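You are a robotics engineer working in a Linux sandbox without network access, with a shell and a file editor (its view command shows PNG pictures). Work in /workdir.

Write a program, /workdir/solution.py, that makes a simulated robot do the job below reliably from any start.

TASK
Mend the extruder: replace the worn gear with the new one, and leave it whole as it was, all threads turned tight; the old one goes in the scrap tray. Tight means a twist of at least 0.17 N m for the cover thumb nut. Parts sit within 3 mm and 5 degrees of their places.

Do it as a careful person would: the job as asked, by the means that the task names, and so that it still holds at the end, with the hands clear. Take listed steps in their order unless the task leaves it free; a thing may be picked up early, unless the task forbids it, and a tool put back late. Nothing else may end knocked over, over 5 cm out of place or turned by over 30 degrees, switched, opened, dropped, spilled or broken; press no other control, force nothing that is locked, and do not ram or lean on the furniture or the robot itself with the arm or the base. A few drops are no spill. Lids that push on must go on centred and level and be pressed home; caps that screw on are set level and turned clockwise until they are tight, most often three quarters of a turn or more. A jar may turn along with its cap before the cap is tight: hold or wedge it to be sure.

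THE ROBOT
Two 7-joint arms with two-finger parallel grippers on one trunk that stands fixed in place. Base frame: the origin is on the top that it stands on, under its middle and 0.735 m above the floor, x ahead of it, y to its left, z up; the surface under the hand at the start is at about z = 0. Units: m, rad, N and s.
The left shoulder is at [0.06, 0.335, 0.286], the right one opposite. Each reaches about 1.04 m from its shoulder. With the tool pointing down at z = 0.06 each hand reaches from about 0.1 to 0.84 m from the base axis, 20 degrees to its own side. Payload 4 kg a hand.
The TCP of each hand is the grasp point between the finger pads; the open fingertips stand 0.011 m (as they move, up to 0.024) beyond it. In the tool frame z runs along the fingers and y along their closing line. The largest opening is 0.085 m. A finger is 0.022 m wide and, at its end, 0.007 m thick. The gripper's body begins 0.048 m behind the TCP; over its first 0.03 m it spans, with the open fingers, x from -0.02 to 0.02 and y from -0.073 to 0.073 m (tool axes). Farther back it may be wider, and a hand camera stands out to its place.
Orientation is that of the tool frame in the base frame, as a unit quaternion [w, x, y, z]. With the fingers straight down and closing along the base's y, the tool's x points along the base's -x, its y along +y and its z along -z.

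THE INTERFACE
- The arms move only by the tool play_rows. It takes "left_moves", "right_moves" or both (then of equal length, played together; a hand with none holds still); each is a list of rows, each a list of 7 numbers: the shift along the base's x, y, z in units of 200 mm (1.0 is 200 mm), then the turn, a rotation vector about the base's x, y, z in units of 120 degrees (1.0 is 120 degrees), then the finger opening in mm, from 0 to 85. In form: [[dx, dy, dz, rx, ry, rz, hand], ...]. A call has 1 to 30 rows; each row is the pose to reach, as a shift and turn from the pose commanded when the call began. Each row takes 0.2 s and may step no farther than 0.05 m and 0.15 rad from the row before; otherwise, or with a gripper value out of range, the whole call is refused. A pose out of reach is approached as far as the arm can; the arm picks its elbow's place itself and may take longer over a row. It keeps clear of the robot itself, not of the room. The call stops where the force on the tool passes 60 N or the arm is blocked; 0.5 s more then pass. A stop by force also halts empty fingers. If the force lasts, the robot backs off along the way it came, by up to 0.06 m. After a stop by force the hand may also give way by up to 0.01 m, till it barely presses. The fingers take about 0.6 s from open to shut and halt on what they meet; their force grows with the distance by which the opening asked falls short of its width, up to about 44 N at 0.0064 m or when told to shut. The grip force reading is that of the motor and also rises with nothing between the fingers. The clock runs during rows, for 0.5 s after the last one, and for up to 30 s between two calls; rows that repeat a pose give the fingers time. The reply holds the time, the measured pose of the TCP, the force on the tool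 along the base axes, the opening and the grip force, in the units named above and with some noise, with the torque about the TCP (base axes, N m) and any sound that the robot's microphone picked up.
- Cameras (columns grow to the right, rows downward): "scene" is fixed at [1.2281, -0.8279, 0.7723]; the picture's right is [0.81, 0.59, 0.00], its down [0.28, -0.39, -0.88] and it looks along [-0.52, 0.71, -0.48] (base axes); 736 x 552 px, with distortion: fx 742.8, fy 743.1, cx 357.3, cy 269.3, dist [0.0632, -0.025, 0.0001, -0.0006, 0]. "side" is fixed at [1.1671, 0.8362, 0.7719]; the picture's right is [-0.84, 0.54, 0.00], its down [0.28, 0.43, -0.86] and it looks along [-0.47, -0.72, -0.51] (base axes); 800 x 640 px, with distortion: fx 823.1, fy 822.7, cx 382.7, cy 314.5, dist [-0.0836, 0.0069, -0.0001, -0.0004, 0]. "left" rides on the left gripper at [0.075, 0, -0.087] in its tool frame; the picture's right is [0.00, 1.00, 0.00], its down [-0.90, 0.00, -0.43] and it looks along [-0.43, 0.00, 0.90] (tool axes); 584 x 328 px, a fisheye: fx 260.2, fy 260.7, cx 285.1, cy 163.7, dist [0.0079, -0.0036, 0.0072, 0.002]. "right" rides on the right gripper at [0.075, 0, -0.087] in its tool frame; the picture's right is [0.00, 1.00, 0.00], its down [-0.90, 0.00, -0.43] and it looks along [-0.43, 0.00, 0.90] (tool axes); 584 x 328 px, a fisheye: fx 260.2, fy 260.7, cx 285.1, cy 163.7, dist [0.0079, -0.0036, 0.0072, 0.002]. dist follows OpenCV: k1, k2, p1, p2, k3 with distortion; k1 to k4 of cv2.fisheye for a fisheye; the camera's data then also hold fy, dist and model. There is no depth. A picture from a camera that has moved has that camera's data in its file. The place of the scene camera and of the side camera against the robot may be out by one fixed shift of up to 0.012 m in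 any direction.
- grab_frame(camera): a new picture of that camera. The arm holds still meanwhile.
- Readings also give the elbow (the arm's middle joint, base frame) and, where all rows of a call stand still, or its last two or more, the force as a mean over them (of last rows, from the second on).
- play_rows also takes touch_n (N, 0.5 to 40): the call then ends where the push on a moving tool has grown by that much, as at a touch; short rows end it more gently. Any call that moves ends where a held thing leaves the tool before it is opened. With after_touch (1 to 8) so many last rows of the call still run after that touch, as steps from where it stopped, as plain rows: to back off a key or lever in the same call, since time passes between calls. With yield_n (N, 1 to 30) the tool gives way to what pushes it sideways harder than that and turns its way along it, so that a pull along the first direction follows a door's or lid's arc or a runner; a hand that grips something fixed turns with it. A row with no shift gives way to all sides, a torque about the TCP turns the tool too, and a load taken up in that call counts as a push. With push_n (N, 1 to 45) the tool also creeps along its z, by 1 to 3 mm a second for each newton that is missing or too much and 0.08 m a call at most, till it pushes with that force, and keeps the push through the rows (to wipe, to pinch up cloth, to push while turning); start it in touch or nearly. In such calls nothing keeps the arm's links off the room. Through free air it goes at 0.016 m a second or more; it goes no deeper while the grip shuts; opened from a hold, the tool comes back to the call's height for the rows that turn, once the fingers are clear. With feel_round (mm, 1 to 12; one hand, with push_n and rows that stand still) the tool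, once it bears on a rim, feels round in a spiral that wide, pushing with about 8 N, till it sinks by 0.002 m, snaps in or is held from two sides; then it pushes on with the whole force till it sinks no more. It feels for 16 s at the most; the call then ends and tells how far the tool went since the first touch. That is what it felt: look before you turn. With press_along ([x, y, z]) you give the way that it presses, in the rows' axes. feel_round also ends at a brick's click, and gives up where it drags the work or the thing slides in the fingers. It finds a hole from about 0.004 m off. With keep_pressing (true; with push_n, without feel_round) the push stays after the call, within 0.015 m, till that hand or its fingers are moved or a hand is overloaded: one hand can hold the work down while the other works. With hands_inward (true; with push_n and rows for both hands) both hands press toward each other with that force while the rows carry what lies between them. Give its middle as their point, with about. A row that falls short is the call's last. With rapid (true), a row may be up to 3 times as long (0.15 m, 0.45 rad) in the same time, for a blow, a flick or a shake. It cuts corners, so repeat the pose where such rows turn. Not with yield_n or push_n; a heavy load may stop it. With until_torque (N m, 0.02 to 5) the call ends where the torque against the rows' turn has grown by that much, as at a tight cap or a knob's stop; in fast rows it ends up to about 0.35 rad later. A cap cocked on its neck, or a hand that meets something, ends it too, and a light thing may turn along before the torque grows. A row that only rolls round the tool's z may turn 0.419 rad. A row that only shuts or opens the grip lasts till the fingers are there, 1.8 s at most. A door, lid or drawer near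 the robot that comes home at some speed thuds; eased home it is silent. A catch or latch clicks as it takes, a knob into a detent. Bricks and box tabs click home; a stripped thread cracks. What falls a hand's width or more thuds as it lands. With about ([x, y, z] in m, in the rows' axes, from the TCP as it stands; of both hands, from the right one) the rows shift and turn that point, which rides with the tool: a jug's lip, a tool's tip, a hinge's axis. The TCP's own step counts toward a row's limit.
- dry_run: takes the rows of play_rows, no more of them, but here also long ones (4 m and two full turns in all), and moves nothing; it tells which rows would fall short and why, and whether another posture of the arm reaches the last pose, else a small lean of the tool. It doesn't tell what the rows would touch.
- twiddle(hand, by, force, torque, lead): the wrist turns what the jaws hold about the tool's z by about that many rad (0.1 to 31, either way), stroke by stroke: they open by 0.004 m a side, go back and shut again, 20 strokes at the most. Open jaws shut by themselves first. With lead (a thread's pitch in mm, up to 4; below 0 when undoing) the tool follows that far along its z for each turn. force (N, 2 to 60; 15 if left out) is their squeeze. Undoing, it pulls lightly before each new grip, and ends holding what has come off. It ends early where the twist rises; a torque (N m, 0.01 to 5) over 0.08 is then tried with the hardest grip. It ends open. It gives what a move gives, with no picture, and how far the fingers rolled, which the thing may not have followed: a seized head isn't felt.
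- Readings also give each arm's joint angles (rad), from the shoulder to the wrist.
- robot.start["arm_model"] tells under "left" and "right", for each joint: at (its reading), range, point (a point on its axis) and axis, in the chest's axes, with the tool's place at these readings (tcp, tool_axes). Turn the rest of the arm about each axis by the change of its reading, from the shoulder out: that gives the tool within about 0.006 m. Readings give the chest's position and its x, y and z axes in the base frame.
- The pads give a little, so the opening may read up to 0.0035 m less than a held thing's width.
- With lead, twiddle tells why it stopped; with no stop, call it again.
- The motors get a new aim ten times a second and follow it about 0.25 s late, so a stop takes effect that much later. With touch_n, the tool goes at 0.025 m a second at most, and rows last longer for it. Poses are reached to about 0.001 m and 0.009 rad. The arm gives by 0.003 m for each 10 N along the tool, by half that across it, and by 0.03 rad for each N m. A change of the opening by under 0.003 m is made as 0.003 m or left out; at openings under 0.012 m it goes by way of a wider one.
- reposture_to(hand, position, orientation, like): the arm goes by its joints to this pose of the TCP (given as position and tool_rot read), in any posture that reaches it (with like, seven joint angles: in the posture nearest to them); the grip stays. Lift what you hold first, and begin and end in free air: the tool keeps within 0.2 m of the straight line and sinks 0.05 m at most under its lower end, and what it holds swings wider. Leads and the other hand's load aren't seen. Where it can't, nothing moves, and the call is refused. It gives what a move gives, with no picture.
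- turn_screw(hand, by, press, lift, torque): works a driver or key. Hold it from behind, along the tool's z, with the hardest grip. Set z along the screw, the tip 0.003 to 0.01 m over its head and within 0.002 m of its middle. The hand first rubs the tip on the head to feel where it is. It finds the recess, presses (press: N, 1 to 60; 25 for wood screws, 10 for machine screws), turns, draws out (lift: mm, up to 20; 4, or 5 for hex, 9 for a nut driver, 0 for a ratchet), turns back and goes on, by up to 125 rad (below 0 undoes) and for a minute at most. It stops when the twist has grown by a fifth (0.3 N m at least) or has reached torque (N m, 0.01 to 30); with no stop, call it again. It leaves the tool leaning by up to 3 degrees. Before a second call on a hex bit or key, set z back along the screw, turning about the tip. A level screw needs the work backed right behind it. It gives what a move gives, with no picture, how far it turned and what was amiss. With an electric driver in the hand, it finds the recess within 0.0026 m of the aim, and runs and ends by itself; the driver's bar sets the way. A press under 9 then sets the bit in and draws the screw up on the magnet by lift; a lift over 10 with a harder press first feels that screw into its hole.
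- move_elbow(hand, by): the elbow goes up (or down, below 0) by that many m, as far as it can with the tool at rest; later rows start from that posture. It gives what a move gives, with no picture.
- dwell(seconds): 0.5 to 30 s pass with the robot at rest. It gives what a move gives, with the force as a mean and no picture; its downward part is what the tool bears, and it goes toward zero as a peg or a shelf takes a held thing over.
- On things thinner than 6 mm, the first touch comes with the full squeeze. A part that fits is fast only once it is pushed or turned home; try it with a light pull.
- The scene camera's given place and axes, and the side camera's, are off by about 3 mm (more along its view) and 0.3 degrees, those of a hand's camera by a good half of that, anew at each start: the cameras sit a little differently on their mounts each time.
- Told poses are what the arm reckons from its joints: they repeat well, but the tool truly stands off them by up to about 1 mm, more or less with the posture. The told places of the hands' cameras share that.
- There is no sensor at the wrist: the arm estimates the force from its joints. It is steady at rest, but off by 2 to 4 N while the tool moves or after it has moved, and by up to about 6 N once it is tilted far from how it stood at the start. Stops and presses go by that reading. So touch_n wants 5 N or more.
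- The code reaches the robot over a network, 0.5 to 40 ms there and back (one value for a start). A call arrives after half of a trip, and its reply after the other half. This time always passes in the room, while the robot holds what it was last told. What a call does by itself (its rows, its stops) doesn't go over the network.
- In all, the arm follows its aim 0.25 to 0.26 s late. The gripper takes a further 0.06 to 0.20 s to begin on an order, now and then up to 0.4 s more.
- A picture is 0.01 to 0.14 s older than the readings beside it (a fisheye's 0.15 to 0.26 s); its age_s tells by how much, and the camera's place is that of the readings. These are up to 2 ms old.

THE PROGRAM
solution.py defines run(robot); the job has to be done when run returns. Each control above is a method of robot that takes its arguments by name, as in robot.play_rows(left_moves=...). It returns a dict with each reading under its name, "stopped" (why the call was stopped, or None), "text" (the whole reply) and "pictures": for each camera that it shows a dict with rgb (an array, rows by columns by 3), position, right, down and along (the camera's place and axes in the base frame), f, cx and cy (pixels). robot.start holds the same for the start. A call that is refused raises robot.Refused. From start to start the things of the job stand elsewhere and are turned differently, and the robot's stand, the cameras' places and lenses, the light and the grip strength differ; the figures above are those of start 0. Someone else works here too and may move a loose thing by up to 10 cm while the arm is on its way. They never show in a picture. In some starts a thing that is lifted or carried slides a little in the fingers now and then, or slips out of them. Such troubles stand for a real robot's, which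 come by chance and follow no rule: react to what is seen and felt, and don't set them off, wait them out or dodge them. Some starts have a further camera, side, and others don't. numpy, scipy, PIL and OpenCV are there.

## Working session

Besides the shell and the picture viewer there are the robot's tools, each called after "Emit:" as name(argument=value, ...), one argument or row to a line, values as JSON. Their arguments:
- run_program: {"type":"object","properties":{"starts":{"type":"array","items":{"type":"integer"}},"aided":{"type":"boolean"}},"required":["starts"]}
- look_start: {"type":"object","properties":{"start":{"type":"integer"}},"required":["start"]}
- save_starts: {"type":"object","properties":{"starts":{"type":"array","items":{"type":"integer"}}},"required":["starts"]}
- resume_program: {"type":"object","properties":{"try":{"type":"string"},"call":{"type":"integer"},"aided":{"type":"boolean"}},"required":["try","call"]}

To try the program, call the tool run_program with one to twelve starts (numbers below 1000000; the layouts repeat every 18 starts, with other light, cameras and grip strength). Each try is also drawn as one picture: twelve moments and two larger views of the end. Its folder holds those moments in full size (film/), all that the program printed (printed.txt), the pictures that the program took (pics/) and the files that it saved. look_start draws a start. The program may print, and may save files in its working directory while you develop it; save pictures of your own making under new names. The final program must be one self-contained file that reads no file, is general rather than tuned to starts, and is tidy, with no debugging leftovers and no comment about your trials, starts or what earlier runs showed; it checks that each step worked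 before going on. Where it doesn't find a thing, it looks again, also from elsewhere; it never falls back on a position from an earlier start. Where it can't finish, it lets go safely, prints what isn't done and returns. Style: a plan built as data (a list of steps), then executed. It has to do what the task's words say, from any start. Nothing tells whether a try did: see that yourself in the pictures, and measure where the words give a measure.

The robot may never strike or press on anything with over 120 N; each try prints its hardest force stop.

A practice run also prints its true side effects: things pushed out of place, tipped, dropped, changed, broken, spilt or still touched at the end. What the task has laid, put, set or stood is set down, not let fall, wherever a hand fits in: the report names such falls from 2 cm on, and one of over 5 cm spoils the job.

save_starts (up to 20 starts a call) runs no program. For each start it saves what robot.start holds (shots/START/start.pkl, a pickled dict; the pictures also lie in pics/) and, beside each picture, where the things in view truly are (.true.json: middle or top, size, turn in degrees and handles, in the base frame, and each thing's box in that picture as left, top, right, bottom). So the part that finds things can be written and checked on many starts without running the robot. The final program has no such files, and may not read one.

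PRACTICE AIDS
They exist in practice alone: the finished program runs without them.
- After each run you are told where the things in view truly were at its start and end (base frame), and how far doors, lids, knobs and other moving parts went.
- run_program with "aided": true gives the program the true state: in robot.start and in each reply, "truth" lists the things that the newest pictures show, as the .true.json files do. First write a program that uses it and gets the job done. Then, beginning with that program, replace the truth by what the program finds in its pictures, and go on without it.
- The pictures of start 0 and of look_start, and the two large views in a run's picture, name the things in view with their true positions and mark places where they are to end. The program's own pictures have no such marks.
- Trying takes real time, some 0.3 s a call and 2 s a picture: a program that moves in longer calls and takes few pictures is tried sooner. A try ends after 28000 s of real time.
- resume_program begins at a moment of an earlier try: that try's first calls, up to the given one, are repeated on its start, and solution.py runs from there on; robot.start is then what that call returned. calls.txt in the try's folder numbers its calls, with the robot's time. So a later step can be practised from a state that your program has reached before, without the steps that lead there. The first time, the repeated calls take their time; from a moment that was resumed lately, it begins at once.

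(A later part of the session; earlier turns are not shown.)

```bash
cd /workdir && cat src/c_view.py src/d_arm.py
```

```text
# ---------------------------------------------------------------- seeing

def ramp(value, zero, one):
    return np.clip((value - zero) / (one - zero), 0, 1)


class View:
    """One picture, and the finding of known things in it."""

    def __init__(self, picture, white=1.0, shift=0.0):
        self.data = picture
        self.rgb = picture["rgb"].astype(np.float32) / np.float32(white)
        self.position = np.array(picture["position"]) + shift
        self.axes = np.stack([picture["right"], picture["down"], picture["along"]], axis=1)

    def pixels(self, points):
        x, y, z = np.moveaxis((points - self.position) @ self.axes, -1, 0)
        k = self.data["dist"]
        if self.data["model"] == "fisheye":
            radius = np.hypot(x, y) + 1e-9
            angle = np.arctan2(radius, z)
            scale = angle * np.polyval([k[3], k[2], k[1], k[0], 1], angle ** 2) / radius
            u, v = x * scale, y * scale
        else:
            x, y = x / z, y / z
            r2 = x * x + y * y
            scale = np.polyval([k[4], k[1], k[0], 1], np.minimum(r2, 1))
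            u = x * scale + 2 * k[2] * x * y + k[3] * (r2 + 2 * x * x)
            v = y * scale + 2 * k[3] * x * y + k[2] * (r2 + 2 * y * y)
        return self.data["f"] * u + self.data["cx"], self.data["fy"] * v + self.data["cy"]

    def sample(self, image, points):
        u, v = self.pixels(points)
        return map_coordinates(image, [v, u], order=1, cval=0.0)

    def grey_of(self, points):
        """The colour in which this camera shows the grey surface at these points."""
        colours = np.stack([self.sample(self.rgb[..., i], points) for i in range(3)], axis=1)
        top = colours.max(axis=1)
        plain = (top > 0) & (top - colours.min(axis=1) < 0.25 * top)
        colours, top = colours[plain], top[plain]
        return np.median(colours[top >= np.median(top)], axis=0) if len(top) > 10 else None

    def cues(self, kind):
        """Two images: how like the thing each pixel is, and a linear one for exact edges."""
        red, green, blue = np.moveaxis(self.rgb, -1, 0)
        bright = self.rgb.max(axis=-1)
        if kind.hue is None:
            return np.clip(-np.log(bright + 0.02) / 0.6, -0.5, 2.5), np.clip(1 - bright, -0.2, 1)
        chroma = (red - (green + blue) / 2 + 0.866j * (green - blue)) * np.exp(-1j * kind.hue)
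        saturation = np.abs(chroma) / (bright + 0.05 * bright.mean())
        low, high = kind.saturation
        like = (ramp(np.abs(np.angle(chroma)), 20 * DEG, 12 * DEG)
                * ramp(saturation, 0.7 * low, 1.2 * low) * ramp(saturation, high + 0.1, high))
        return like, np.maximum(chroma.real - 0.6 * np.abs(chroma.imag), 0)

    def wall_seen(self, rim, pose):
        """How wide the wall looks at each point of a rim; below 0 where it faces away."""
        eye = pose.inverse().place(self.position)
        return ((eye[:2] - rim.points) * rim.normals).sum(axis=1) / eye[2] * (rim.high - rim.low)

    def outline_pairs(self, kind, pose):
        """Points just inside the thing's outline, and their partners just outside it."""
        rim = kind.outline
        gap = (5 if kind.teeth else 2.5) * MM
        outer_z = np.where(self.wall_seen(rim, pose) > 0, rim.low, rim.high)
        return (np.c_[rim.points - gap * rim.normals, np.full(len(outer_z), rim.high)],
                np.c_[rim.points + gap * rim.normals, outer_z])

    def edge_pairs(self, kind, pose):
        """Close pairs of points that straddle each visible edge of the thing."""
        inner, outer = [], []
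        for rim in kind.details:
            wall = self.wall_seen(rim, pose)
            wide = wall > 3 * MM
            for z, seen in ((rim.high, wide | (wall < 0.3 * MM)), (rim.low, wide)):
                points, normals = rim.points[seen], rim.normals[seen]
                for gap in (0.4 * MM, 1.0 * MM):
                    inner.append(np.c_[points - gap * normals, np.full(len(points), z)])
                    outer.append(np.c_[points + gap * normals, np.full(len(points), z)])
        return np.concatenate(inner), np.concatenate(outer)

    def match(self, kind, pose):
        """How well the thing's outline stands out at this pose, nearly all the way round."""
        like = self.cues(kind)[0]
        inner, outer = (self.sample(like, pose.place(p)) for p in self.outline_pairs(kind, pose))
        return np.percentile(inner - outer, 30)

    def fit(self, kind, guess, leeway, axes=np.eye(3)):
        """The best pose within leeway (x, y, z, then turns about them) of the guess."""
        image = self.cues(kind)[1]
        pairs = np.stack(self.edge_pairs(kind, guess)) @ guess.R.T
        free = np.flatnonzero(leeway)

        def spread(values):
            change = np.zeros((values.shape[1], 6))
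            change[:, free] = values.T * np.array(leeway)[free]
            return guess.p + change[:, :3] @ axes.T, turn(change[:, 3:] @ axes.T)

        def cost(values):
            places, turns = spread(values)
            points = pairs[:, None] @ turns.transpose(0, 2, 1) + places[:, None]
            inner, outer = self.sample(image, points)
            return -np.maximum(inner - outer, 0).mean(axis=1) * (1 - 0.02 * (values ** 2).sum(axis=0))

        best = differential_evolution(cost, [(-1, 1)] * len(free), popsize=12, maxiter=80,
                                      tol=5e-4, recombination=0.9, seed=0, polish=False,
                                      x0=np.zeros(len(free)), vectorized=True,
                                      updating="deferred")
        places, turns = spread(best.x[:, None])
        pose = Pose(places[0], turns[0] @ guess.R)
        return pose @ upright(yaw=self.tooth_angle(kind, pose)) if kind.teeth else pose

    def tooth_angle(self, kind, pose):
        """The turn from the x axis of a gear's pose to its nearest tooth."""
        angles = np.arange(360) * DEG
        ring = np.c_[np.cos(angles), np.sin(angles), np.zeros(360)] * 19.5 * MM + 2.5 * MM * UP
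        like = self.sample(self.cues(kind)[1], pose.place(ring))
        return np.angle(like @ np.exp(1j * kind.teeth * angles)) / kind.teeth

    def candidates(self, kind, centre, reach, count):
        """Rough poses of the thing, upright at the height of centre and within reach of it."""
        cell = 2 * MM
        rim = kind.outline
        size = int(np.hypot(*rim.points.T).max() / cell) + 6
        half = (np.array(reach) / cell).astype(int) + size
        grid = np.moveaxis(np.mgrid[-half[0]:half[0] + 1, -half[1]:half[1] + 1], 0, -1) * cell
        floor = np.dstack([grid, np.full(grid.shape[:2], (rim.low + 2 * rim.high) / 3)])
        plan = self.sample(self.cues(kind)[0], centre.place(floor)).astype(np.float32)
        yaws = np.arange(0, kind.period, 7.5 * DEG) if kind.period else [0.0]
        scores = []
        for yaw in yaws:
            kernel = np.zeros((2 * size + 1, 2 * size + 1), np.float32)
            for gap in (-4 * MM, -2.5 * MM, 3 * MM, 5 * MM):
                points = (rim.points + gap * rim.normals) @ turn(yaw * UP)[:2, :2].T
                cells = np.round(points / cell).astype(int) + size
                np.add.at(kernel, tuple(cells.T), -np.sign(gap))
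            scores.append(cv2.filter2D(plan, -1, kernel)[size:-size, size:-size])
        score, which = np.max(scores, axis=0), np.argmax(scores, axis=0)
        peaks = np.argwhere(score >= cv2.dilate(score, np.ones((11, 11))))
        peaks = peaks[np.argsort(-score[tuple(peaks.T)])[:count]]
        return [centre @ upright(*grid[i + size, j + size], 0, yaws[which[i, j]]) for i, j in peaks]

    def find(self, kind, centre, reach, count=6):
        """The poses at which the thing is seen near centre, the clearest first."""
        yaw = 6 * DEG if kind.period else 0
        found = []
        for rough in self.candidates(kind, centre, reach, count):
            if self.match(kind, rough) > 0.05:
                pose = self.fit(kind, rough, [4 * MM, 4 * MM, 0, 0, 0, yaw])
                found.append((self.match(kind, pose), pose))
        return [pose for score, pose in sorted(found, key=lambda f: -f[0]) if score > 0.4]


# ---------------------------------------------------------------- moving

class Setback(Exception):
    """A step did not work out and has to be tried again."""


FINGERS_DOWN = np.diag([-1.0, 1.0, -1.0])
TRAVEL_HEIGHT = 0.168
REACH = 0.675
WRIST_RANGE = 2.55
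FINGER_LENGTH = 24 * MM


class Arm:
    """One arm, moved by absolute poses of its hand."""

    def __init__(self, robot, side, readings):
        self.robot, self.side, self.readings = robot, side, readings
        model = readings["arm_model"][side]
        self.shoulder = np.add(readings["chest position"], model["point"][1])
        self.wrist_sense = -np.sign(np.dot(model["axis"][6], model["tool_axes"][2]))
        self.camera_shift = np.zeros(3)
        self.easy_yaw = 0.0     # the turn of the hand in which it works by choice
        self.held = None        # the thing in the fingers
        self.grip = None        # its pose in the hand's frame
        self.jaws = min(self.opening, 85 * MM)
        self.aim, self.landings = self.pose, 1

    @property
    def pose(self):
        w, x, y, z = self.readings[self.side + "_tool_rot"]
        return Pose(np.array(self.readings[self.side + "_position"]),
                    Rotation.from_quat([x, y, z, w]).as_matrix() @ FINGERS_DOWN)

    @property
    def opening(self):
        return self.readings[self.side + "_opening"]

    @property
    def wrist(self):
        """The last joint's angle, counted anticlockwise from above."""
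        return self.wrist_sense * self.readings[self.side + "_joint angles"][6]

    def reaches(self, pose, margin=0.0):
        return np.hypot(*(pose.p - self.shoulder)[:2]) <= REACH - margin

    def wrist_for(self, pose):
        """About where the wrist would stand with the hand at this pose."""
        here, there = self.aim.p - self.shoulder, pose.p - self.shoulder
        swing = np.arctan2(there[1], there[0]) - np.arctan2(here[1], here[0])
        return wrap(self.wrist + pose.yaw - self.aim.yaw - swing)

    def grasps(self, kind):
        return abs(self.opening - kind.width) < 1.5 * MM + 0.01 * kind.width

    def call(self, control, **arguments):
        reply = getattr(self.robot, control)(**arguments)
        self.readings.update(reply)
        return reply

    def play(self, steps, **options):
        """Plays rows of (shift, rotation vector, opening) and returns why they stopped."""
        rows = [[*map(float, shift / 0.2), *map(float, spin / (120 * DEG)), float(jaws / MM)]
                for shift, spin, jaws in steps]
        reply = self.call("play_rows", **{self.side + "_moves": rows}, **options)
        shift, spin, self.jaws = steps[-1]
        if reply["stopped"] and "touch_n" in options and not spin.any():
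            part = (self.pose.p - self.aim.p) @ shift / (shift @ shift)
            self.aim = Pose(self.aim.p + part * shift, self.aim.R)
        elif reply["stopped"] or "push_n" in options or "out of reach" in reply["text"]:
            self.aim, self.landings = self.pose, 1
        else:
            self.aim = Pose(self.aim.p + shift, turn(spin) @ self.aim.R)
        if self.held and self.jaws == 0 and self.opening < 0.7 * self.held.kind.width:
            lost, self.held = self.held, None
            lost.pose, lost.seated = self.pose @ self.grip, False
            raise Setback(f"the {lost.name} slipped out of the fingers")
        if "out of reach" in reply["text"]:
            raise Setback(f"the {self.side} hand could not reach its aim")
        return reply["stopped"]

    def move(self, target, step=0.04, **options):
        """A straight move that ends at rest. Returns why it stopped early, if it did."""
        while True:
            shift = target.p - self.aim.p
            spin = Rotation.from_matrix(target.R @ self.aim.R.T).as_rotvec()
            if "touch_n" in options and np.linalg.norm(spin) < 0.01:
                spin = np.zeros(3)
            count = int(np.ceil(max(np.linalg.norm(shift) / step, np.linalg.norm(spin) / 0.14, 1)))
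            parts = [min(i / count, 1) for i in range(1, min(count + 1, 30) + 1)]
            stopped = self.play([(shift * t, spin * t, self.jaws) for t in parts], **options)
            if stopped or parts[-1] == 1:
                return stopped

    def glide(self, target):
        """A move through free air. Each landing tells a little better where the arm aims."""
        if self.move(target):
            raise Setback(f"the {self.side} hand met something on its way")
        error = self.pose.p - self.aim.p
        self.landings = 1 if np.linalg.norm(error) > 2 * MM else min(self.landings + 1, 4)
        spin = Rotation.from_matrix(self.pose.R @ self.aim.R.T).as_rotvec()
        self.aim = Pose(self.aim.p + error / self.landings, turn(spin / self.landings) @ self.aim.R)

    def roll(self, angle, jaws=None, rise=0.0, **options):
        """Sets the fingers, then rolls the hand about its own axis."""
        jaws = self.jaws if jaws is None else jaws
        count = int(np.ceil(abs(angle) / 0.4))
        axis, still = self.aim.R[:, 2], np.zeros(3)
        steps = [(still, still, jaws)] + [(rise * UP, still, jaws)] * bool(rise)
        steps += [(rise * UP, axis * angle * (i + 1) / count, jaws) for i in range(count)]
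        return self.play(steps, **options)

    def set_jaws(self, opening):
        self.play([(np.zeros(3), np.zeros(3), opening)] * 2)

    def rise(self):
        if self.aim.p[2] < TRAVEL_HEIGHT - 2 * MM:
            self.glide(upright(*self.aim.p[:2], TRAVEL_HEIGHT, self.aim.yaw))

    def travel(self, target, jaws=None):
        """Up, across and down to the target, turning the way that the wrist allows."""
        far = self.aim.apart(target) > 8 * MM or abs(wrap(target.yaw - self.aim.yaw)) > 15 * DEG
        if far:
            self.rise()
        self.jaws = self.jaws if jaws is None else jaws
        if far:
            roll = self.wrist_for(target) - self.wrist
            if abs(roll) > 1.2 and self.roll(roll):
                raise Setback(f"the {self.side} hand met something on its way")
            if target.p[2] < TRAVEL_HEIGHT:
                self.glide(target.at_height(TRAVEL_HEIGHT))
        self.glide(target)

    def feel_down(self, target, beyond, force, gently_from=10 * MM):
        """Sinks to the target or a little beyond, by touch. Returns how far above it that ended."""
        for _ in range(3):
            before, stopped = self.pose.p[2], None
            if before - target.p[2] > gently_from + 5 * MM:
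                stopped = self.move(target.raised(gently_from), 5 * MM, touch_n=force)
            stopped = stopped or self.move(target.raised(-beyond), 2 * MM, touch_n=force)
            if not stopped or self.pose.p[2] - target.p[2] < 2 * MM or before - self.pose.p[2] < MM:
                break
        return self.pose.p[2] - target.p[2]

    def feel_round(self, force):
        """Lets the held part feel for the shaft or pins that it bears on."""
        self.play([(np.zeros(3), np.zeros(3), self.jaws)] * 3, push_n=force, feel_round=4)

    def relax(self):
        """Takes the sideways strain off something that the fingers hold in its seat."""
        strain = (self.pose.p - self.aim.p) * [1, 1, 0]
        if np.linalg.norm(strain) > 0.5 * MM:
            self.move(Pose(self.aim.p + 1.3 * strain, self.aim.R))

    def tug(self):
        """Pulls lightly on the nut in the fingers and tells whether it came along."""
        start, height = self.aim, self.pose.p[2]
        self.move(start.raised(5 * MM), 2.5 * MM)
        if self.pose.p[2] - height > 3.6 * MM:
            return True
        self.move(start, 5 * MM)
        return False

    def let_go(self, opening):
        self.held = None
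        self.set_jaws(opening)

    def shape(self, opening):
        """Points on the undersides of the fingers, their links, the body and the camera."""
        half = opening / 2
        sides = [(0.011, half, -FINGER_LENGTH), (0.011, half + 0.013, -FINGER_LENGTH),
                 (0.014, half + 0.022, 0.005), (0.020, half + 0.032, 0.028), (0.030, 0.030, 0.080),
                 (0.065, 0.020, 0.078)]
        points = [(x * i, y * j, z) for x, y, z in sides for i in (-1, 0, 1) for j in (-1, 1)]
        return np.array(points + [(-0.097, y, 0.080) for y in (-0.02, 0.02)])
```

```bash
cd /workdir && sed -n 1,330p src/e_job.py
```

```text
# ---------------------------------------------------------------- the job

HOVER = 45 * MM
STROKE = 2 * WRIST_RANGE
TIGHT = 0.22


def box_distance(points, half):
    """The distance of level points from a centred box, below 0 inside it."""
    outside = np.abs(points[..., :2]) - half
    return np.linalg.norm(np.maximum(outside, 0), axis=-1) + np.minimum(outside.max(axis=-1), 0)


class Job:
    def __init__(self, robot):
        self.start_pictures = robot.start["pictures"]
        readings = dict(robot.start)
        self.right, self.left = Arm(robot, "right", readings), Arm(robot, "left", readings)
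        self.arms = {"right": self.right, "left": self.left}
        self.things = job_things()
        self.frame = None       # the extruder's pose
        self.white = {}         # how each camera shows the grey board

    # -- the room on the board

    def floor_under(self, pose):
        """The height at which a thing would stand here."""
        on_board = box_distance(self.frame.inverse().place(pose.p), BOARD_HALF) < 0
        return BOARD_TOP * on_board + TRAY_FLOOR * self.in_tray(pose, 0)

    def in_tray(self, pose, margin):
        tray = self.things["tray"].pose
        half = TRAY.outline.points.max(axis=0)
        return tray is not None and box_distance(tray.inverse().place(pose.p), half) < -margin

    def clearance(self, points, thing):
        """The least level distance from these points to whatever else is as high as they are."""
        blocks = [(self.frame @ upright(x, y), (half_x, half_y), 0, top)
                  for x, y, half_x, half_y, top in FIXTURES]
        for other in self.things.values():
            if other is not thing and other.pose is not None:
                low, high = (f(other.kind.outline.points, axis=0) for f in (np.min, np.max))
                corner = 0 if other.kind.period else high[0]
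                blocks.append((other.pose @ upright(*(low + high) / 2), (high - low) / 2 - corner,
                               corner, other.pose.p[2] + other.kind.height))
        distances = [np.where(points[..., 2] < top + 4 * MM,
                              box_distance(pose.inverse().place(points), half) - corner, 1.0)
                     for pose, half, corner, top in blocks]
        return np.min(distances, axis=(0, -1))

    def room_round(self, thing, poses, height=0.0):
        outline = thing.kind.outline.points[::2]
        outline = np.c_[outline, np.full(len(outline), height)]
        return self.clearance(np.array([pose.place(outline) for pose in poses]), thing)

    def free_place(self, thing, arms):
        """A clear place to set the thing down that these arms reach, near its parking place."""
        if thing.kind is COVER:
            for shift in (0, -15 * MM):
                rest = self.frame @ upright(0, shift) @ COVER_REST
                if self.room_round(thing, [rest], COVER.height)[0] > 8 * MM:
                    return rest
        wish = self.frame @ upright(*(thing.parking or (-0.03, 0.14)), BOARD_TOP)
        limit = BOARD_HALF - np.abs(thing.kind.outline.points).max(axis=0) - 10 * MM
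        places = [wish] + [self.frame @ upright(x, y, BOARD_TOP)
                           for x in np.arange(-limit[0], limit[0], 0.01)
                           for y in np.arange(-limit[1], limit[1], 0.01)]
        places = [place for place in places if all(arm.reaches(place, 10 * MM) for arm in arms)]
        costs = ([place.apart(wish) for place in places]
                 - 30 * np.minimum(self.room_round(thing, places), 28 * MM))
        return places[np.argmin(costs)]

    def hand_poses(self, arm, kind, pose, grip):
        """The poses of the hand that put the part at this pose, the easiest first."""
        period = 2 * np.pi / kind.teeth if kind.teeth else kind.period or 15 * DEG
        hands = [pose @ upright(yaw=yaw) @ grip.inverse()
                 for yaw in np.arange(0, 2 * np.pi - 1e-6, period)]
        return sorted(hands, key=lambda hand: abs(wrap(hand.yaw - arm.easy_yaw))
                      + 10 * max(abs(arm.wrist_for(hand)) - 2.4, 0))

    def roomy_hand_pose(self, arm, thing, pose, grip):
        """The easiest of those poses that keeps the gripper clear of other things."""
        hands = [hand for i, hand in enumerate(self.hand_poses(arm, thing.kind, pose, grip))
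                 if i == 0 or abs(arm.wrist_for(hand)) < 2.4]
        shape = arm.shape(thing.kind.opening)
        room = self.clearance(np.array([hand.place(shape) for hand in hands]), thing)
        return hands[np.argmax(np.minimum(room, 12 * MM))]

    # -- looking

    def view_of(self, camera, picture):
        if self.frame is not None and camera not in self.white:
            grid = np.mgrid[-1:1:15j, -1:1:30j].reshape(2, -1).T * (BOARD_HALF - 10 * MM)
            grey = View(picture).grey_of(self.frame.place(np.c_[grid, [BOARD_TOP] * len(grid)]))
            if grey is not None:
                self.white[camera] = grey
        arm = self.arms.get(camera)
        return View(picture, self.white.get(camera, np.median(picture["rgb"])),
                    arm.pose.R @ arm.camera_shift if arm else 0.0)

    def look(self, camera):
        picture = self.right.call("grab_frame", camera=camera)["pictures"][camera]
        return self.view_of(camera, picture)

    def look_down_on(self, arm, place, yaw, height):
        """A picture from a hand that is as nearly over the place as it reaches."""
        hand = upright(*place.p[:2], height, yaw) @ upright(20 * MM)
        out = (hand.p - arm.shoulder) * [1, 1, 0]
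        hand.p -= out * max(1 - (REACH - 15 * MM) / np.linalg.norm(out), 0)
        hand = hand @ upright(yaw=np.clip(arm.wrist_for(hand), -2.2, 2.2) - arm.wrist_for(hand))
        self.clear_way_for(arm)
        arm.travel(hand)
        return self.look(arm.side)

    def spot(self, view, thing, centre, reach):
        """The thing's pose if the view shows it near centre, apart from the other things."""
        for pose in view.find(thing.kind, centre, reach):
            if thing.kind is WORN_GEAR and self.in_tray(pose, 0):
                return pose
            if self.clearance(pose.p[None] + 4 * MM * UP, thing) > 4 * MM:
                return pose
        return None

    def spot_near(self, view, thing, reach=0.02):
        return self.spot(view, thing, thing.pose, (reach, reach))

    def search(self, thing):
        """Looks for a loose thing from one viewpoint after another."""
        def views():
            if thing.kind in (NEW_GEAR, TRAY):
                yield from (self.look(camera) for camera in self.start_pictures
                            if camera not in self.arms)
            near = [] if thing.pose is None else [thing.pose]
            for place in near + [self.frame @ upright(0, y) for y in (-0.15, 0.15)]:
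                arm = self.arm_for(place)
                for yaw in (90 * DEG, -90 * DEG, 0):
                    yield self.look_down_on(arm, place, arm.easy_yaw + yaw, 0.22)

        for view in views():
            pose = self.spot(view, thing, self.frame.raised(BOARD_TOP), BOARD_HALF + 0.03)
            if pose is not None:
                thing.pose = pose.at_height(self.floor_under(pose))
                return
        raise Setback(f"the {thing.name} is nowhere to be seen")

    # -- handling

    def arm_for(self, pose):
        return self.right if self.right.reaches(pose) else self.left

    def stand_by(self, arm):
        place = upright(0.43, 1.1 * arm.shoulder[1], 0.3, arm.aim.yaw)
        if arm.aim.apart(place) > 0.02:
            wrist = arm.wrist_for(place)
            arm.travel(place @ upright(yaw=np.clip(wrist, -1.8, 1.8) - wrist))

    def clear_way_for(self, arm):
        self.stand_by(self.left if arm is self.right else self.right)

    def usual_grip(self, kind):
        return upright(*kind.grip, -90 * DEG).inverse()

    def hover_over(self, arm, thing):
        """Follows a loose thing till it lies at rest under the hand; returns the pose to grasp it."""
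        for _ in range(10):
            if not arm.reaches(thing.pose):
                raise Setback(f"the {thing.name} has moved out of the {arm.side} hand's reach")
            self.clear_way_for(arm)
            grip = self.usual_grip(thing.kind)
            hand = self.roomy_hand_pose(arm, thing, upright(*thing.pose.p, thing.pose.yaw), grip)
            arm.travel(hand.raised(HOVER), thing.kind.opening)
            view = self.look(arm.side)
            seen = self.spot_near(view, thing) or self.spot_near(view, thing, 0.11)
            if seen is None:
                self.search(thing)
                continue
            if thing.kind is COVER:
                seen = view.fit(COVER, seen, [6 * MM, 6 * MM, 11 * MM, 7 * DEG, 0, 2 * DEG], seen.R)
            moved, thing.pose = seen.apart(thing.pose), seen
            if thing.kind is not COVER:
                thing.pose = seen.at_height(self.floor_under(seen))
            if moved < 3 * MM:
                level = upright(*thing.pose.p, thing.pose.yaw)
                if not thing.kind.period:
                    return upright(*(level @ grip.inverse()).p, hand.yaw)
                return min(self.hand_poses(arm, thing.kind, level, grip),
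                           key=lambda option: abs(wrap(option.yaw - hand.yaw)))
        raise Setback(f"the {thing.name} does not keep still")

    def take_loose(self, arm, thing):
        hand = self.hover_over(arm, thing)
        tips = FINGER_LENGTH if thing.kind.width < 0.06 else 15.5 * MM
        hand = hand.at_height(max(hand.p[2], self.floor_under(hand) + tips + 0.5 * MM))
        if arm.aim.apart(hand) > 1.5 * MM or abs(wrap(hand.yaw - arm.aim.yaw)) > DEG:
            arm.glide(hand.raised(HOVER))
        if arm.feel_down(hand, 0, 7, gently_from=0) > 3 * MM:
            raise Setback(f"the fingers came down on something beside the {thing.name}")
        arm.set_jaws(0)
        if not arm.grasps(thing.kind):
            raise Setback(f"the fingers did not get hold of the {thing.name}")
        arm.held, arm.grip = thing, arm.pose.inverse() @ thing.pose
        if thing.kind is not WORN_GEAR:
            arm.grip = self.grip_seen(arm, self.look(arm.side), 0)
        arm.rise()

    def take_seated(self, thing):
        arm, kind = self.right, thing.kind
        self.clear_way_for(arm)
        hand = self.hand_poses(arm, kind, self.frame @ thing.seat, self.usual_grip(kind))[0]
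        arm.travel(hand.raised(30 * MM), kind.opening)
        if kind is NUT:
            self.unscrew(thing, hand)
        else:
            arm.feel_down(hand, 0, 8, gently_from=0)
            self.close_on_seated(thing)
            arm.relax()
        arm.held, arm.grip = thing, self.usual_grip(kind)
        for _ in range(3):
            if not arm.move(arm.aim.at_height(hand.p[2] + kind.lead_in + 5 * MM), 4 * MM, touch_n=20):
                break
            arm.relax()
        else:
            arm.held = None
            raise Setback(f"the {thing.name} sticks in its seat")
        thing.seated = False
        arm.rise()

    def close_on_seated(self, thing):
        self.right.set_jaws(0)
        if not self.right.grasps(thing.kind):
            thing.seated = False
            raise Setback(f"the {thing.name} is not in its seat")

    def unscrew(self, nut, hand):
        arm = self.right
        arm.roll(-WRIST_RANGE - arm.wrist)
        arm.feel_down(upright(*hand.p, arm.aim.yaw), 0, 8, gently_from=0)
        for _ in range(14):
            self.close_on_seated(nut)
            arm.roll(STROKE)
            nut.strokes += 1
            if arm.tug():
                return
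            arm.roll(-STROKE, NUT.opening - 5 * MM, rise=0.8 * MM * (nut.strokes < 8))
        raise Setback(f"the {nut.name} does not come undone")

    def take(self, arm, thing):
        """Gets the thing into this hand, by way of the other hand and the board if need be."""
        if arm.held is thing:
            return
        other = self.left if arm is self.right else self.right
        if other.held is thing or (arm is self.left if thing.seated else not arm.reaches(thing.pose)):
            if not (other.held is thing or thing.seated or other.reaches(thing.pose)):
                raise Setback(f"neither hand reaches the {thing.name}")
            self.take(other, thing)
            self.set_down(other, self.free_place(thing, [arm, other]))
        if thing.seated:
            self.take_seated(thing)
        else:
            self.take_loose(arm, thing)

    def grip_seen(self, arm, view, depth):
        """The held part's pose in the hand, no farther than depth above or below the last."""
        kind, hand = arm.held.kind, arm.pose
        turns = [0, 5 * DEG, 6 * DEG] if kind.period else [0, 0, 0]
        return hand.inverse() @ view.fit(kind, hand @ arm.grip, [8 * MM, 4 * MM, depth] + turns, hand.R)

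    def check_grip(self, arm):
        """Measures the part in the fingers anew, with its depth too if it has slid."""
        view = self.look(arm.side)
        grip = self.grip_seen(arm, view, 0)
        if abs(grip.p[0] - arm.grip.p[0]) > 0.8 * MM:
            grip = self.grip_seen(arm, view, 8 * MM)
        arm.grip = grip

    def set_down(self, arm, place):
        thing = arm.held
        hand = self.roomy_hand_pose(arm, thing, place, arm.grip)
        hand = upright(*hand.p, hand.yaw)
        arm.travel(hand.raised(40 * MM))
        if arm.feel_down(hand, 12 * MM, 6) > 12 * MM:
            raise Setback(f"something is in the way of the {thing.name}")
        thing.pose = (arm.pose @ arm.grip).at_height(place.p[2])
        arm.let_go(thing.kind.opening)
        arm.glide(hand.raised(HOVER))
        seen = self.spot_near(self.look(arm.side), thing)
        if seen is None:
            self.search(thing)
        else:
            thing.pose = seen

    # -- the steps of the plan

    def find_extruder(self):
        arm = self.right

        def views():
            yield from (self.view_of(*item) for item in self.start_pictures.items())
            self.stand_by(arm)
            yield self.look("scene")
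            for y in (-0.25, -0.05, 0.1):
                yield self.look_down_on(arm, upright(0.53, y), -45 * DEG, 0.3)

        self.clear_way_for(arm)
        height = self.things["cover"].seat.p[2]
        for view in views():
            for rough in view.find(COVER, upright(0.55, 0, height), (0.25, 0.4), 3)[:1]:
                hands = [upright(*rough.p[:2], TRAVEL_HEIGHT, rough.yaw + side * 90 * DEG)
                         for side in (-1, 1)]
                arm.travel(min(hands, key=lambda hand: abs(arm.wrist_for(hand))), 85 * MM)
                arm.easy_yaw, self.left.easy_yaw = arm.aim.yaw, arm.aim.yaw + np.pi
                for cover in self.look("right").find(COVER, rough, (0.03, 0.03), 1):
                    return self.measure_extruder(cover)
        raise Setback("the extruder is nowhere to be seen")

    def measure_extruder(self, cover):
        """Views from several turns of the wrist give both its pose and the camera's true place."""
        arm = self.right
        arm.camera_shift = np.zeros(3)
        arm.glide(upright(*cover.p[:2], 0.152, arm.easy_yaw))
        middle, views, hands, covers = arm.wrist, [], [], []
        for quarter in (2, 1, -2, -1, 0):
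            if abs(middle + quarter * np.pi / 2) < WRIST_RANGE:
                arm.roll(middle + quarter * np.pi / 2 - arm.wrist)
                arm.glide(arm.aim)
                views.append(self.look("right"))
                hands.append(arm.pose)
                covers.append(views[-1].fit(COVER, cover, [8 * MM, 8 * MM, 8 * MM, 0, 0, 3 * DEG]))
                if views[-1].match(COVER, covers[-1]) < 0.3:
```

```bash
cd /workdir && sed -n 330,700p src/e_job.py; cat src/z_dev.py
```

```text
                if views[-1].match(COVER, covers[-1]) < 0.3:
                    raise Setback("the extruder's cover is not seen clearly")
        system = np.concatenate([np.c_[np.eye(2), -hand.R[:2, :2]] for hand in hands])
        seen = np.array([pose.p for pose in covers])
        shift = np.linalg.lstsq(system, seen[:, :2].ravel(), rcond=None)[0][2:]
        arm.camera_shift = np.r_[shift, cover.p[2] - seen[:, 2].mean()]
        centre = covers[-1].p + hands[-1].R @ arm.camera_shift
        frames = [upright(*centre[:2], 0, covers[-1].yaw + yaw) for yaw in (0, np.pi)]
        handle = self.things["idler"].seat.place(np.array([[0.039, 0, IDLER.height]]))
        self.frame = max(frames, key=lambda frame: sum(
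            view.sample(view.cues(IDLER)[0], frame.place(handle))[0] for view in views))
        for thing in self.things.values():
            if thing.seated:
                thing.pose = self.frame @ thing.seat
        for camera, picture in self.start_pictures.items():
            self.view_of(camera, picture)

    def remove(self, thing):
        if thing.seated or self.right.held is thing:
            self.take(self.right, thing)
            self.set_down(self.right, self.free_place(thing, [self.right]))
        else:
            self.search(thing)

    def scrap(self, gear):
        tray = self.things["tray"]
        arm = self.arm_for(tray.pose)
        self.take(arm, gear)
        for _ in range(6):
            view = self.look_down_on(arm, tray.pose, arm.easy_yaw, 0.19)
            seen = self.spot_near(view, tray, 0.11)
            if seen is None:
                tray.pose = None
                self.search(tray)
                raise Setback("the tray is no longer where it was")
            moved, tray.pose = seen.apart(tray.pose), seen
            if moved < 3 * MM:
                break
        if not arm.reaches(tray.pose, -10 * MM):
            raise Setback(f"the tray is out of the {arm.side} hand's reach")
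        self.set_down(arm, tray.pose.raised(TRAY_FLOOR))
        tray.pose = self.spot_near(self.look_down_on(arm, tray.pose, arm.aim.yaw, 0.17), tray, 0.11) \
            or tray.pose
        if not self.in_tray(gear.pose, 15 * MM):
            raise Setback("the worn gear is not in the tray")

    def line_up(self, thing, wrist=None):
        """Holds the part just over its seat, by what the camera shows of it in the fingers."""
        arm, seat = self.right, self.frame @ thing.seat
        hand = self.hand_poses(arm, thing.kind, seat, arm.grip)[0]
        if wrist is not None:
            hand = Pose(hand.p, turn((wrist - arm.wrist_for(hand)) * UP) @ hand.R)
        arm.travel(upright(*hand.p, hand.yaw).raised(thing.kind.lead_in + 12 * MM))
        self.check_grip(arm)
        if thing.kind.period or thing.kind.teeth:
            hand = self.hand_poses(arm, thing.kind, seat, arm.grip)[0]
        else:
            hand = Pose(seat.p - arm.aim.R @ arm.grip.p, arm.aim.R)
        arm.glide(hand.raised(thing.kind.lead_in + 4 * MM))
        return hand

    def back_off(self, thing, hand):
        """Lifts a part that would not go in, and grips it afresh on the board."""
        self.right.move(self.right.aim.at_height(hand.p[2] + thing.kind.lead_in + 8 * MM), 4 * MM)
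        self.set_down(self.right, self.free_place(thing, [self.right]))
        raise Setback(f"the {thing.name} did not go into its seat")

    def install(self, thing):
        arm, kind = self.right, thing.kind
        self.take(arm, thing)
        hand = self.line_up(thing)
        if arm.feel_down(hand, 5 * MM, 8, gently_from=kind.lead_in) > 2.5 * MM:
            arm.feel_round(10)
            if arm.pose.p[2] - hand.p[2] > 2.5 * MM:
                self.back_off(thing, hand)
        thing.seated, thing.pose = True, self.frame @ thing.seat
        arm.let_go(kind.opening)
        arm.move(arm.aim.raised(35 * MM), 10 * MM)
        if kind.hue is not None:
            view = self.look("right")
            seen = view.fit(kind, thing.pose, [2 * MM, 2 * MM, 0, 0, 0, 2 * DEG * bool(kind.period)])
            if view.match(kind, seen) < 0.4:
                raise Setback(f"the {thing.name} is not seen in its seat")

    def start_thread(self, nut):
        arm = self.right
        self.take(arm, nut)
        hand = self.line_up(nut, WRIST_RANGE - 0.2)
        arm.feel_down(hand.raised(5.5 * MM), 5 * MM, 6)
        for attempt in range(2):
            if attempt:
                arm.feel_down(hand.raised(5.5 * MM), 5 * MM, 6)
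                arm.feel_round(8)
            arm.move(arm.aim.at_height(arm.pose.p[2] - 2 * MM), MM)
            arm.move(arm.aim @ Pose(arm.grip.p, np.eye(3)) @ upright(yaw=-60 * DEG)
                     @ Pose(-arm.grip.p, np.eye(3)))
            arm.move(arm.aim.at_height(arm.pose.p[2]))
            if not arm.tug():
                nut.seated, nut.pose = True, self.frame @ nut.seat
                return arm.let_go(NUT.opening - 3 * MM)
            hand = Pose(nut.seat.p * 0 + (self.frame @ nut.seat).p - arm.aim.R @ arm.grip.p, arm.aim.R)
        self.back_off(nut, hand)

    def tighten(self, nut):
        arm, opening = self.right, NUT.opening - 5 * MM
        if not nut.seated:
            self.start_thread(nut)
        hand = upright(*nut.pose.place(np.array(NUT.grip)), arm.aim.yaw).raised(MM)
        arm.travel(hand.raised(20 * MM) if arm.aim.apart(hand) > 8 * MM else hand, NUT.opening)
        arm.glide(hand)
        turned, was_stopped = 0.0, False
        while turned < nut.strokes * STROKE - 1:
            arm.roll(WRIST_RANGE - arm.wrist, opening)
            self.close_on_seated(nut)
            start = arm.wrist
            stopped = arm.roll(-STROKE, until_torque=0.25)
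            turned += max(start - arm.wrist, 0.3)
            if stopped and was_stopped and start - arm.wrist < 1.0:
                break
            was_stopped = stopped
        arm.roll(1.0 - arm.wrist, opening)
        for _ in range(6):
            reply = arm.call("twiddle", hand="right", by=3.0, force=20, torque=TIGHT, lead=1.0)
            arm.aim, arm.landings, arm.jaws = arm.pose, 1, NUT.opening
            if "torque asked" in (reply["stopped"] or "") and abs(reply["fingers rolled"]) < 0.4:
                return arm.rise()
            arm.glide(upright(*hand.p, arm.aim.yaw))
        raise Setback(f"the {nut.name} does not come tight")

    def inspect(self):
        """The cover lies flat in its place only if everything under it is home."""
        cover = self.things["cover"].pose
        view = self.look_down_on(self.right, cover, self.right.easy_yaw, TRAVEL_HEIGHT)
        seen = view.fit(COVER, cover, [5 * MM, 5 * MM, 8 * MM, 0, 0, 4 * DEG])
        if view.match(COVER, seen) < 0.3 or np.linalg.norm(seen.p - cover.p) > 2.5 * MM:
            raise Setback("the cover does not lie in its place")

    # -- between the steps

    def recover(self):
        """Frees the hands of whatever they have not got hold of, and lifts them."""
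        for arm in self.arms.values():
            if arm.held is None and arm.jaws == 0:
                arm.set_jaws(min(max(arm.opening + 12 * MM, 30 * MM), 85 * MM))
            arm.rise()

    def withdraw(self):
        for arm in self.arms.values():
            if arm.held is not None:
                self.set_down(arm, self.free_place(arm.held, [arm]))
        for arm in self.arms.values():
            self.stand_by(arm)


PLAN = [
    (Job.find_extruder, None),
    (Job.search, "new gear"),
    (Job.search, "tray"),
    (Job.remove, "first nut"),
    (Job.remove, "second nut"),
    (Job.remove, "cover"),
    (Job.remove, "bearing"),
    (Job.remove, "idler"),
    (Job.scrap, "worn gear"),
    (Job.install, "new gear"),
    (Job.install, "idler"),
    (Job.install, "bearing"),
    (Job.install, "cover"),
    (Job.start_thread, "first nut"),
    (Job.tighten, "first nut"),
    (Job.start_thread, "second nut"),
    (Job.tighten, "second nut"),
    (Job.inspect, None),
]
TRIES = 5


def describe(step):
    action, name = step
    return f"{action.__name__.replace('_', ' ')} {name or ''}".strip()


def carry_out(job, step, troubles):
    action, name = step
    for attempt in range(TRIES):
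        try:
            if attempt:
                job.recover()
            action(job, *[job.things[name]] if name else [])
            return True
        except troubles as trouble:
            print(f"{describe(step)}: {trouble}")
    return False


def run(robot):
    job = Job(robot)
    troubles = (Setback, robot.Refused)
    left_to_do = list(PLAN)
    while left_to_do and carry_out(job, left_to_do[0], troubles):
        left_to_do.pop(0)
    carry_out(job, (Job.recover, None), troubles)
    carry_out(job, (Job.withdraw, None), troubles)
    print("Not done: " + ", ".join(map(describe, left_to_do)) if left_to_do else
          "The extruder is whole again with its new gear, and the worn gear is in the tray.")


# ================= development tail (logging only) =================
import pickle, traceback, time as _time
_log = open("log.txt", "w"); _count = [0, 0]
def _f(v, n=1): return "(" + " ".join(f"{x:.{n}f}" for x in v) + ")"
def _p(P): return "None" if P is None else f"{_f(P.p*1000)} yaw{P.yaw/DEG:.1f} tilt{P.tilt/DEG:.1f}"
def LOG(*a): print(*a, file=_log, flush=True)
_call = Arm.call
def _logged(self, control, **kw):
    rep = _call(self, control, **kw); _count[0] += 1; r = self.readings
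    a = self if control != "grab_frame" else None
    if a is None:
        _count[1] += 1; cam = kw["camera"]; pic = dict(rep["pictures"][cam])
        pic["state"] = {k: v for k, v in r.items() if k not in ("pictures", "text", "arm_model")}
        j = _job[0]; arm = j.arms.get(cam)
        pic["white"] = j.white.get(cam); pic["shift"] = arm.camera_shift if arm else None
        pic["held"] = (arm.held.name, arm.grip.p, arm.grip.R) if arm and arm.held else None
        pickle.dump(pic, open(f"p{_count[1]:03d}.pkl", "wb"))
        LOG(f"  #{_count[0]} t={r['t']} PIC p{_count[1]:03d} {cam}")
        if arm and arm.held and "truth" in r:
            for t in r["truth"]:
                c = np.array([*t["centre"][:2], t["foot_top_z"][0]]) if "foot_top_z" in t else None
                if c is not None and arm.held.name.split()[-1] in t["name"] and np.linalg.norm(c - arm.pose.p) < .05 and ("thumb" in t["name"]) == (arm.held.kind is NUT):
                    LOG("      truth in hand", t["name"], _f(arm.pose.inverse().place(c) * 1000), "tilt", t["tilt"])
        return rep
    extra = [l for l in rep["text"].split("\n") if not l.startswith(("left_", "right_", "chest", "t:")) and "joints allow" not in l and l.strip()]
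    extra = [l.replace("the force on the tool changed by as much as was asked; the commanded pose now lies on the row's line, as far along as the tool got", "TOUCH") for l in extra]
    s = a.side; opts = {k: v for k, v in kw.items() if not k.endswith("_moves")}
    LOG(f"  #{_count[0]} t={r['t']} {s[0]} {traceback.extract_stack()[-3].name}<{traceback.extract_stack()[-4].name} {opts or ''} {_p(a.pose)} F{_f(r[s+'_force'],0)} Tz{r[s+'_torque'][2]:.2f} o={a.opening*1000:.1f}/{r[s+'_gripper_force']:.0f} w={a.wrist:.2f} ez={r[s+'_elbow'][2]:.2f}", extra or "")
    return rep
Arm.call = _logged
_job = [None]; _init = Job.__init__
def _init2(self, robot): _init(self, robot); _job[0] = self
Job.__init__ = _init2
def _wrap(cls, name, show):
    inner = getattr(cls, name)
    def outer(self, *a, **k):
        out = inner(self, *a, **k); LOG("    =", name, show(self, out, *a)); return out
    outer.__name__ = name; setattr(cls, name, outer)
_wrap(Job, "spot", lambda j, o, v, t, *a: f"{t.name} {_p(o)}" + ("" if o is None else f" m{v.match(t.kind, o):.2f}"))
_wrap(Job, "grip_seen", lambda j, o, arm, v, d: f"{arm.held.name} depth{d*1000:.0f} {_p(o)} was {_p(arm.grip)}")
_wrap(Job, "measure_extruder", lambda j, o, c: f"{_p(j.frame)} shift {_f(j.right.camera_shift*1000, 2)} white {j.white}")
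_wrap(Arm, "feel_down", lambda a, o, *r: f"short {o*1000:.1f}")
_wrap(Arm, "tug", lambda a, o: o)
_carry = carry_out
def carry_out(job, step, troubles):
    LOG("STEP", describe(step), "call", _count[0])
    pickle.dump(dict(frame=job.frame and (job.frame.p, job.frame.R), white=job.white, step=describe(step),
                     arms={s: (a.camera_shift, a.easy_yaw, a.jaws) for s, a in job.arms.items()},
                     things={n: (t.seated, t.pose and (t.pose.p, t.pose.R), t.strokes) for n, t in job.things.items()}), open(f"state{_count[0]:03d}.pk", "wb"))
    return _carry(job, step, troubles)
_print = print
def print(*a, **k):
    _print(*a, **k)
    if "file" not in k: _print("!!", *a, file=_log, flush=True)
```

Emit:
run_program(
  starts=[0,2,4],
  aided=true,
)

```text
start 0: the program ran to its end; ended at 857 s after 428 calls; force stops 0; side effects: none; picture: runs/010_start0/film.png
truly, at the start (base frame, m): new gear middle [0.652, -0.092, 0.024], turned 102.0 degrees; idler arm middle [0.58, -0.049, 0.086], turned 90.0 degrees; shaft bearing middle [0.57, -0.07, 0.099], turned 90.0 degrees; gear cover middle [0.57, -0.07, 0.098], turned 90.0 degrees; cover thumb nut middle [0.57, -0.122, 0.108], turned 90.0 degrees; cover thumb nut middle [0.57, -0.018, 0.108], turned 90.0 degrees; worn gear middle [0.57, -0.07, 0.082], turned 90.0 degrees; extruder scrap top [0.645, 0.155, 0.015], turned 90.0 degrees; leaflet middle [0.291, -0.098, 0.133], turned 94.0 degrees; extruder body middle [0.57, -0.07, 0.059], turned 90.0 degrees; extruder service board middle [0.57, -0.07, 0.011], turned 90.0 degrees; scrap tray middle [0.645, 0.155, 0.023], turned 90.0 degrees
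truly, at the end (base frame, m): new gear middle [0.569, -0.068, 0.082], turned 37.0 degrees; idler arm middle [0.579, -0.048, 0.086], turned 89.0 degrees; shaft bearing middle [0.569, -0.069, 0.099], turned 89.0 degrees; gear cover middle [0.569, -0.068, 0.098], turned 89.0 degrees; cover thumb nut middle [0.568, -0.12, 0.108], turned -139.0 degrees; cover thumb nut middle [0.57, -0.017, 0.108], turned -153.0 degrees; worn gear middle [0.648, 0.154, 0.028], turned 90.0 degrees; extruder scrap top [0.645, 0.156, 0.015], turned 90.0 degrees; leaflet middle [0.291, -0.098, 0.133], turned 94.0 degrees; scrap tray middle [0.645, 0.156, 0.023], turned 90.0 degrees; extruder body middle [0.569, -0.069, 0.059], turned 89.0 degrees; extruder service board middle [0.57, -0.069, 0.011], turned 90.0 degrees
install new gear: the new gear is not seen in its seat
The extruder is whole again with its new gear, and the worn gear is in the tray.

start 2: the program ran to its end; ended at 815 s after 414 calls; force stops 0; side effects: none; picture: runs/010_start2/film.png
truly, at the start (base frame, m): new gear middle [0.51, 0.254, 0.024], turned -136.0 degrees; idler arm middle [0.579, 0.051, 0.086], turned 90.0 degrees; shaft bearing middle [0.57, 0.03, 0.099], turned 90.0 degrees; gear cover middle [0.57, 0.03, 0.098], turned 90.0 degrees; cover thumb nut middle [0.57, -0.022, 0.108], turned 90.0 degrees; cover thumb nut middle [0.57, 0.082, 0.108], turned 90.0 degrees; worn gear middle [0.57, 0.03, 0.082], turned 90.0 degrees; extruder scrap top [0.645, 0.255, 0.015], turned 90.0 degrees; leaflet middle [0.293, 0.05, 0.133], turned 93.0 degrees; extruder body middle [0.57, 0.03, 0.059], turned 90.0 degrees; extruder service board middle [0.57, 0.03, 0.011], turned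 90.0 degrees; scrap tray middle [0.645, 0.255, 0.023], turned 90.0 degrees
truly, at the end (base frame, m): new gear middle [0.57, 0.03, 0.082], turned -143.0 degrees; idler arm middle [0.58, 0.051, 0.086], turned 90.0 degrees; shaft bearing middle [0.571, 0.03, 0.099], turned 90.0 degrees; gear cover middle [0.571, 0.031, 0.098], turned 90.0 degrees; cover thumb nut middle [0.57, -0.022, 0.108], turned -131.0 degrees; cover thumb nut middle [0.571, 0.082, 0.108], turned -80.0 degrees; worn gear middle [0.646, 0.255, 0.028], turned 90.0 degrees; extruder scrap top [0.645, 0.255, 0.015], turned 90.0 degrees; scrap tray middle [0.645, 0.255, 0.023], turned 90.0 degrees; leaflet middle [0.293, 0.05, 0.133], turned 93.0 degrees; extruder body middle [0.57, 0.03, 0.059], turned 90.0 degrees
The extruder is whole again with its new gear, and the worn gear is in the tray.

start 4: the program ran to its end; ended at 470 s after 268 calls; force stops 0; side effects: none; picture: runs/010_start4/film.png
truly, at the start (base frame, m): new gear middle [0.565, 0.11, 0.024], turned 1.0 degrees; idler arm middle [0.58, -0.049, 0.086], turned 90.0 degrees; shaft bearing middle [0.57, -0.07, 0.099], turned 90.0 degrees; gear cover middle [0.57, -0.07, 0.098], turned 90.0 degrees; cover thumb nut middle [0.57, -0.122, 0.108], turned 90.0 degrees; cover thumb nut middle [0.57, -0.018, 0.108], turned 90.0 degrees; worn gear middle [0.57, -0.07, 0.082], turned 90.0 degrees; extruder scrap top [0.645, 0.155, 0.015], turned 90.0 degrees; leaflet middle [0.271, -0.097, 0.133], turned 99.0 degrees; extruder body middle [0.57, -0.07, 0.059], turned 90.0 degrees; extruder service board middle [0.57, -0.07, 0.011], turned 90.0 degrees; scrap tray middle [0.645, 0.155, 0.023], turned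 90.0 degrees
truly, at the end (base frame, m): new gear middle [0.569, -0.07, 0.082], turned 0.0 degrees; idler arm middle [0.626, -0.224, 0.017], turned 90.0 degrees; shaft bearing middle [0.55, -0.28, 0.016], turned 90.0 degrees; gear cover middle [0.462, -0.228, 0.023], turned 90.0 degrees; cover thumb nut middle [0.615, -0.198, 0.018], turned 170.0 degrees; cover thumb nut middle [0.675, -0.199, 0.018], turned 175.0 degrees; worn gear middle [0.647, 0.155, 0.028], turned 89.0 degrees; extruder scrap top [0.646, 0.155, 0.015], turned 90.0 degrees; leaflet middle [0.271, -0.097, 0.133], turned 99.0 degrees; scrap tray middle [0.646, 0.155, 0.023], turned 90.0 degrees; extruder body middle [0.569, -0.07, 0.059], turned 90.0 degrees; extruder service board middle [0.571, -0.07, 0.011], turned 90.0 degrees
install idler: the idler slipped out of the fingers
install idler: the fingers came down on something beside the idler
install idler: the fingers came down on something beside the idler
install idler: the fingers came down on something beside the idler
install idler: the fingers came down on something beside the idler
Not done: install idler, install bearing, install cover, start thread first nut, tighten first nut, start thread second nut, tighten second nut, inspect
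```

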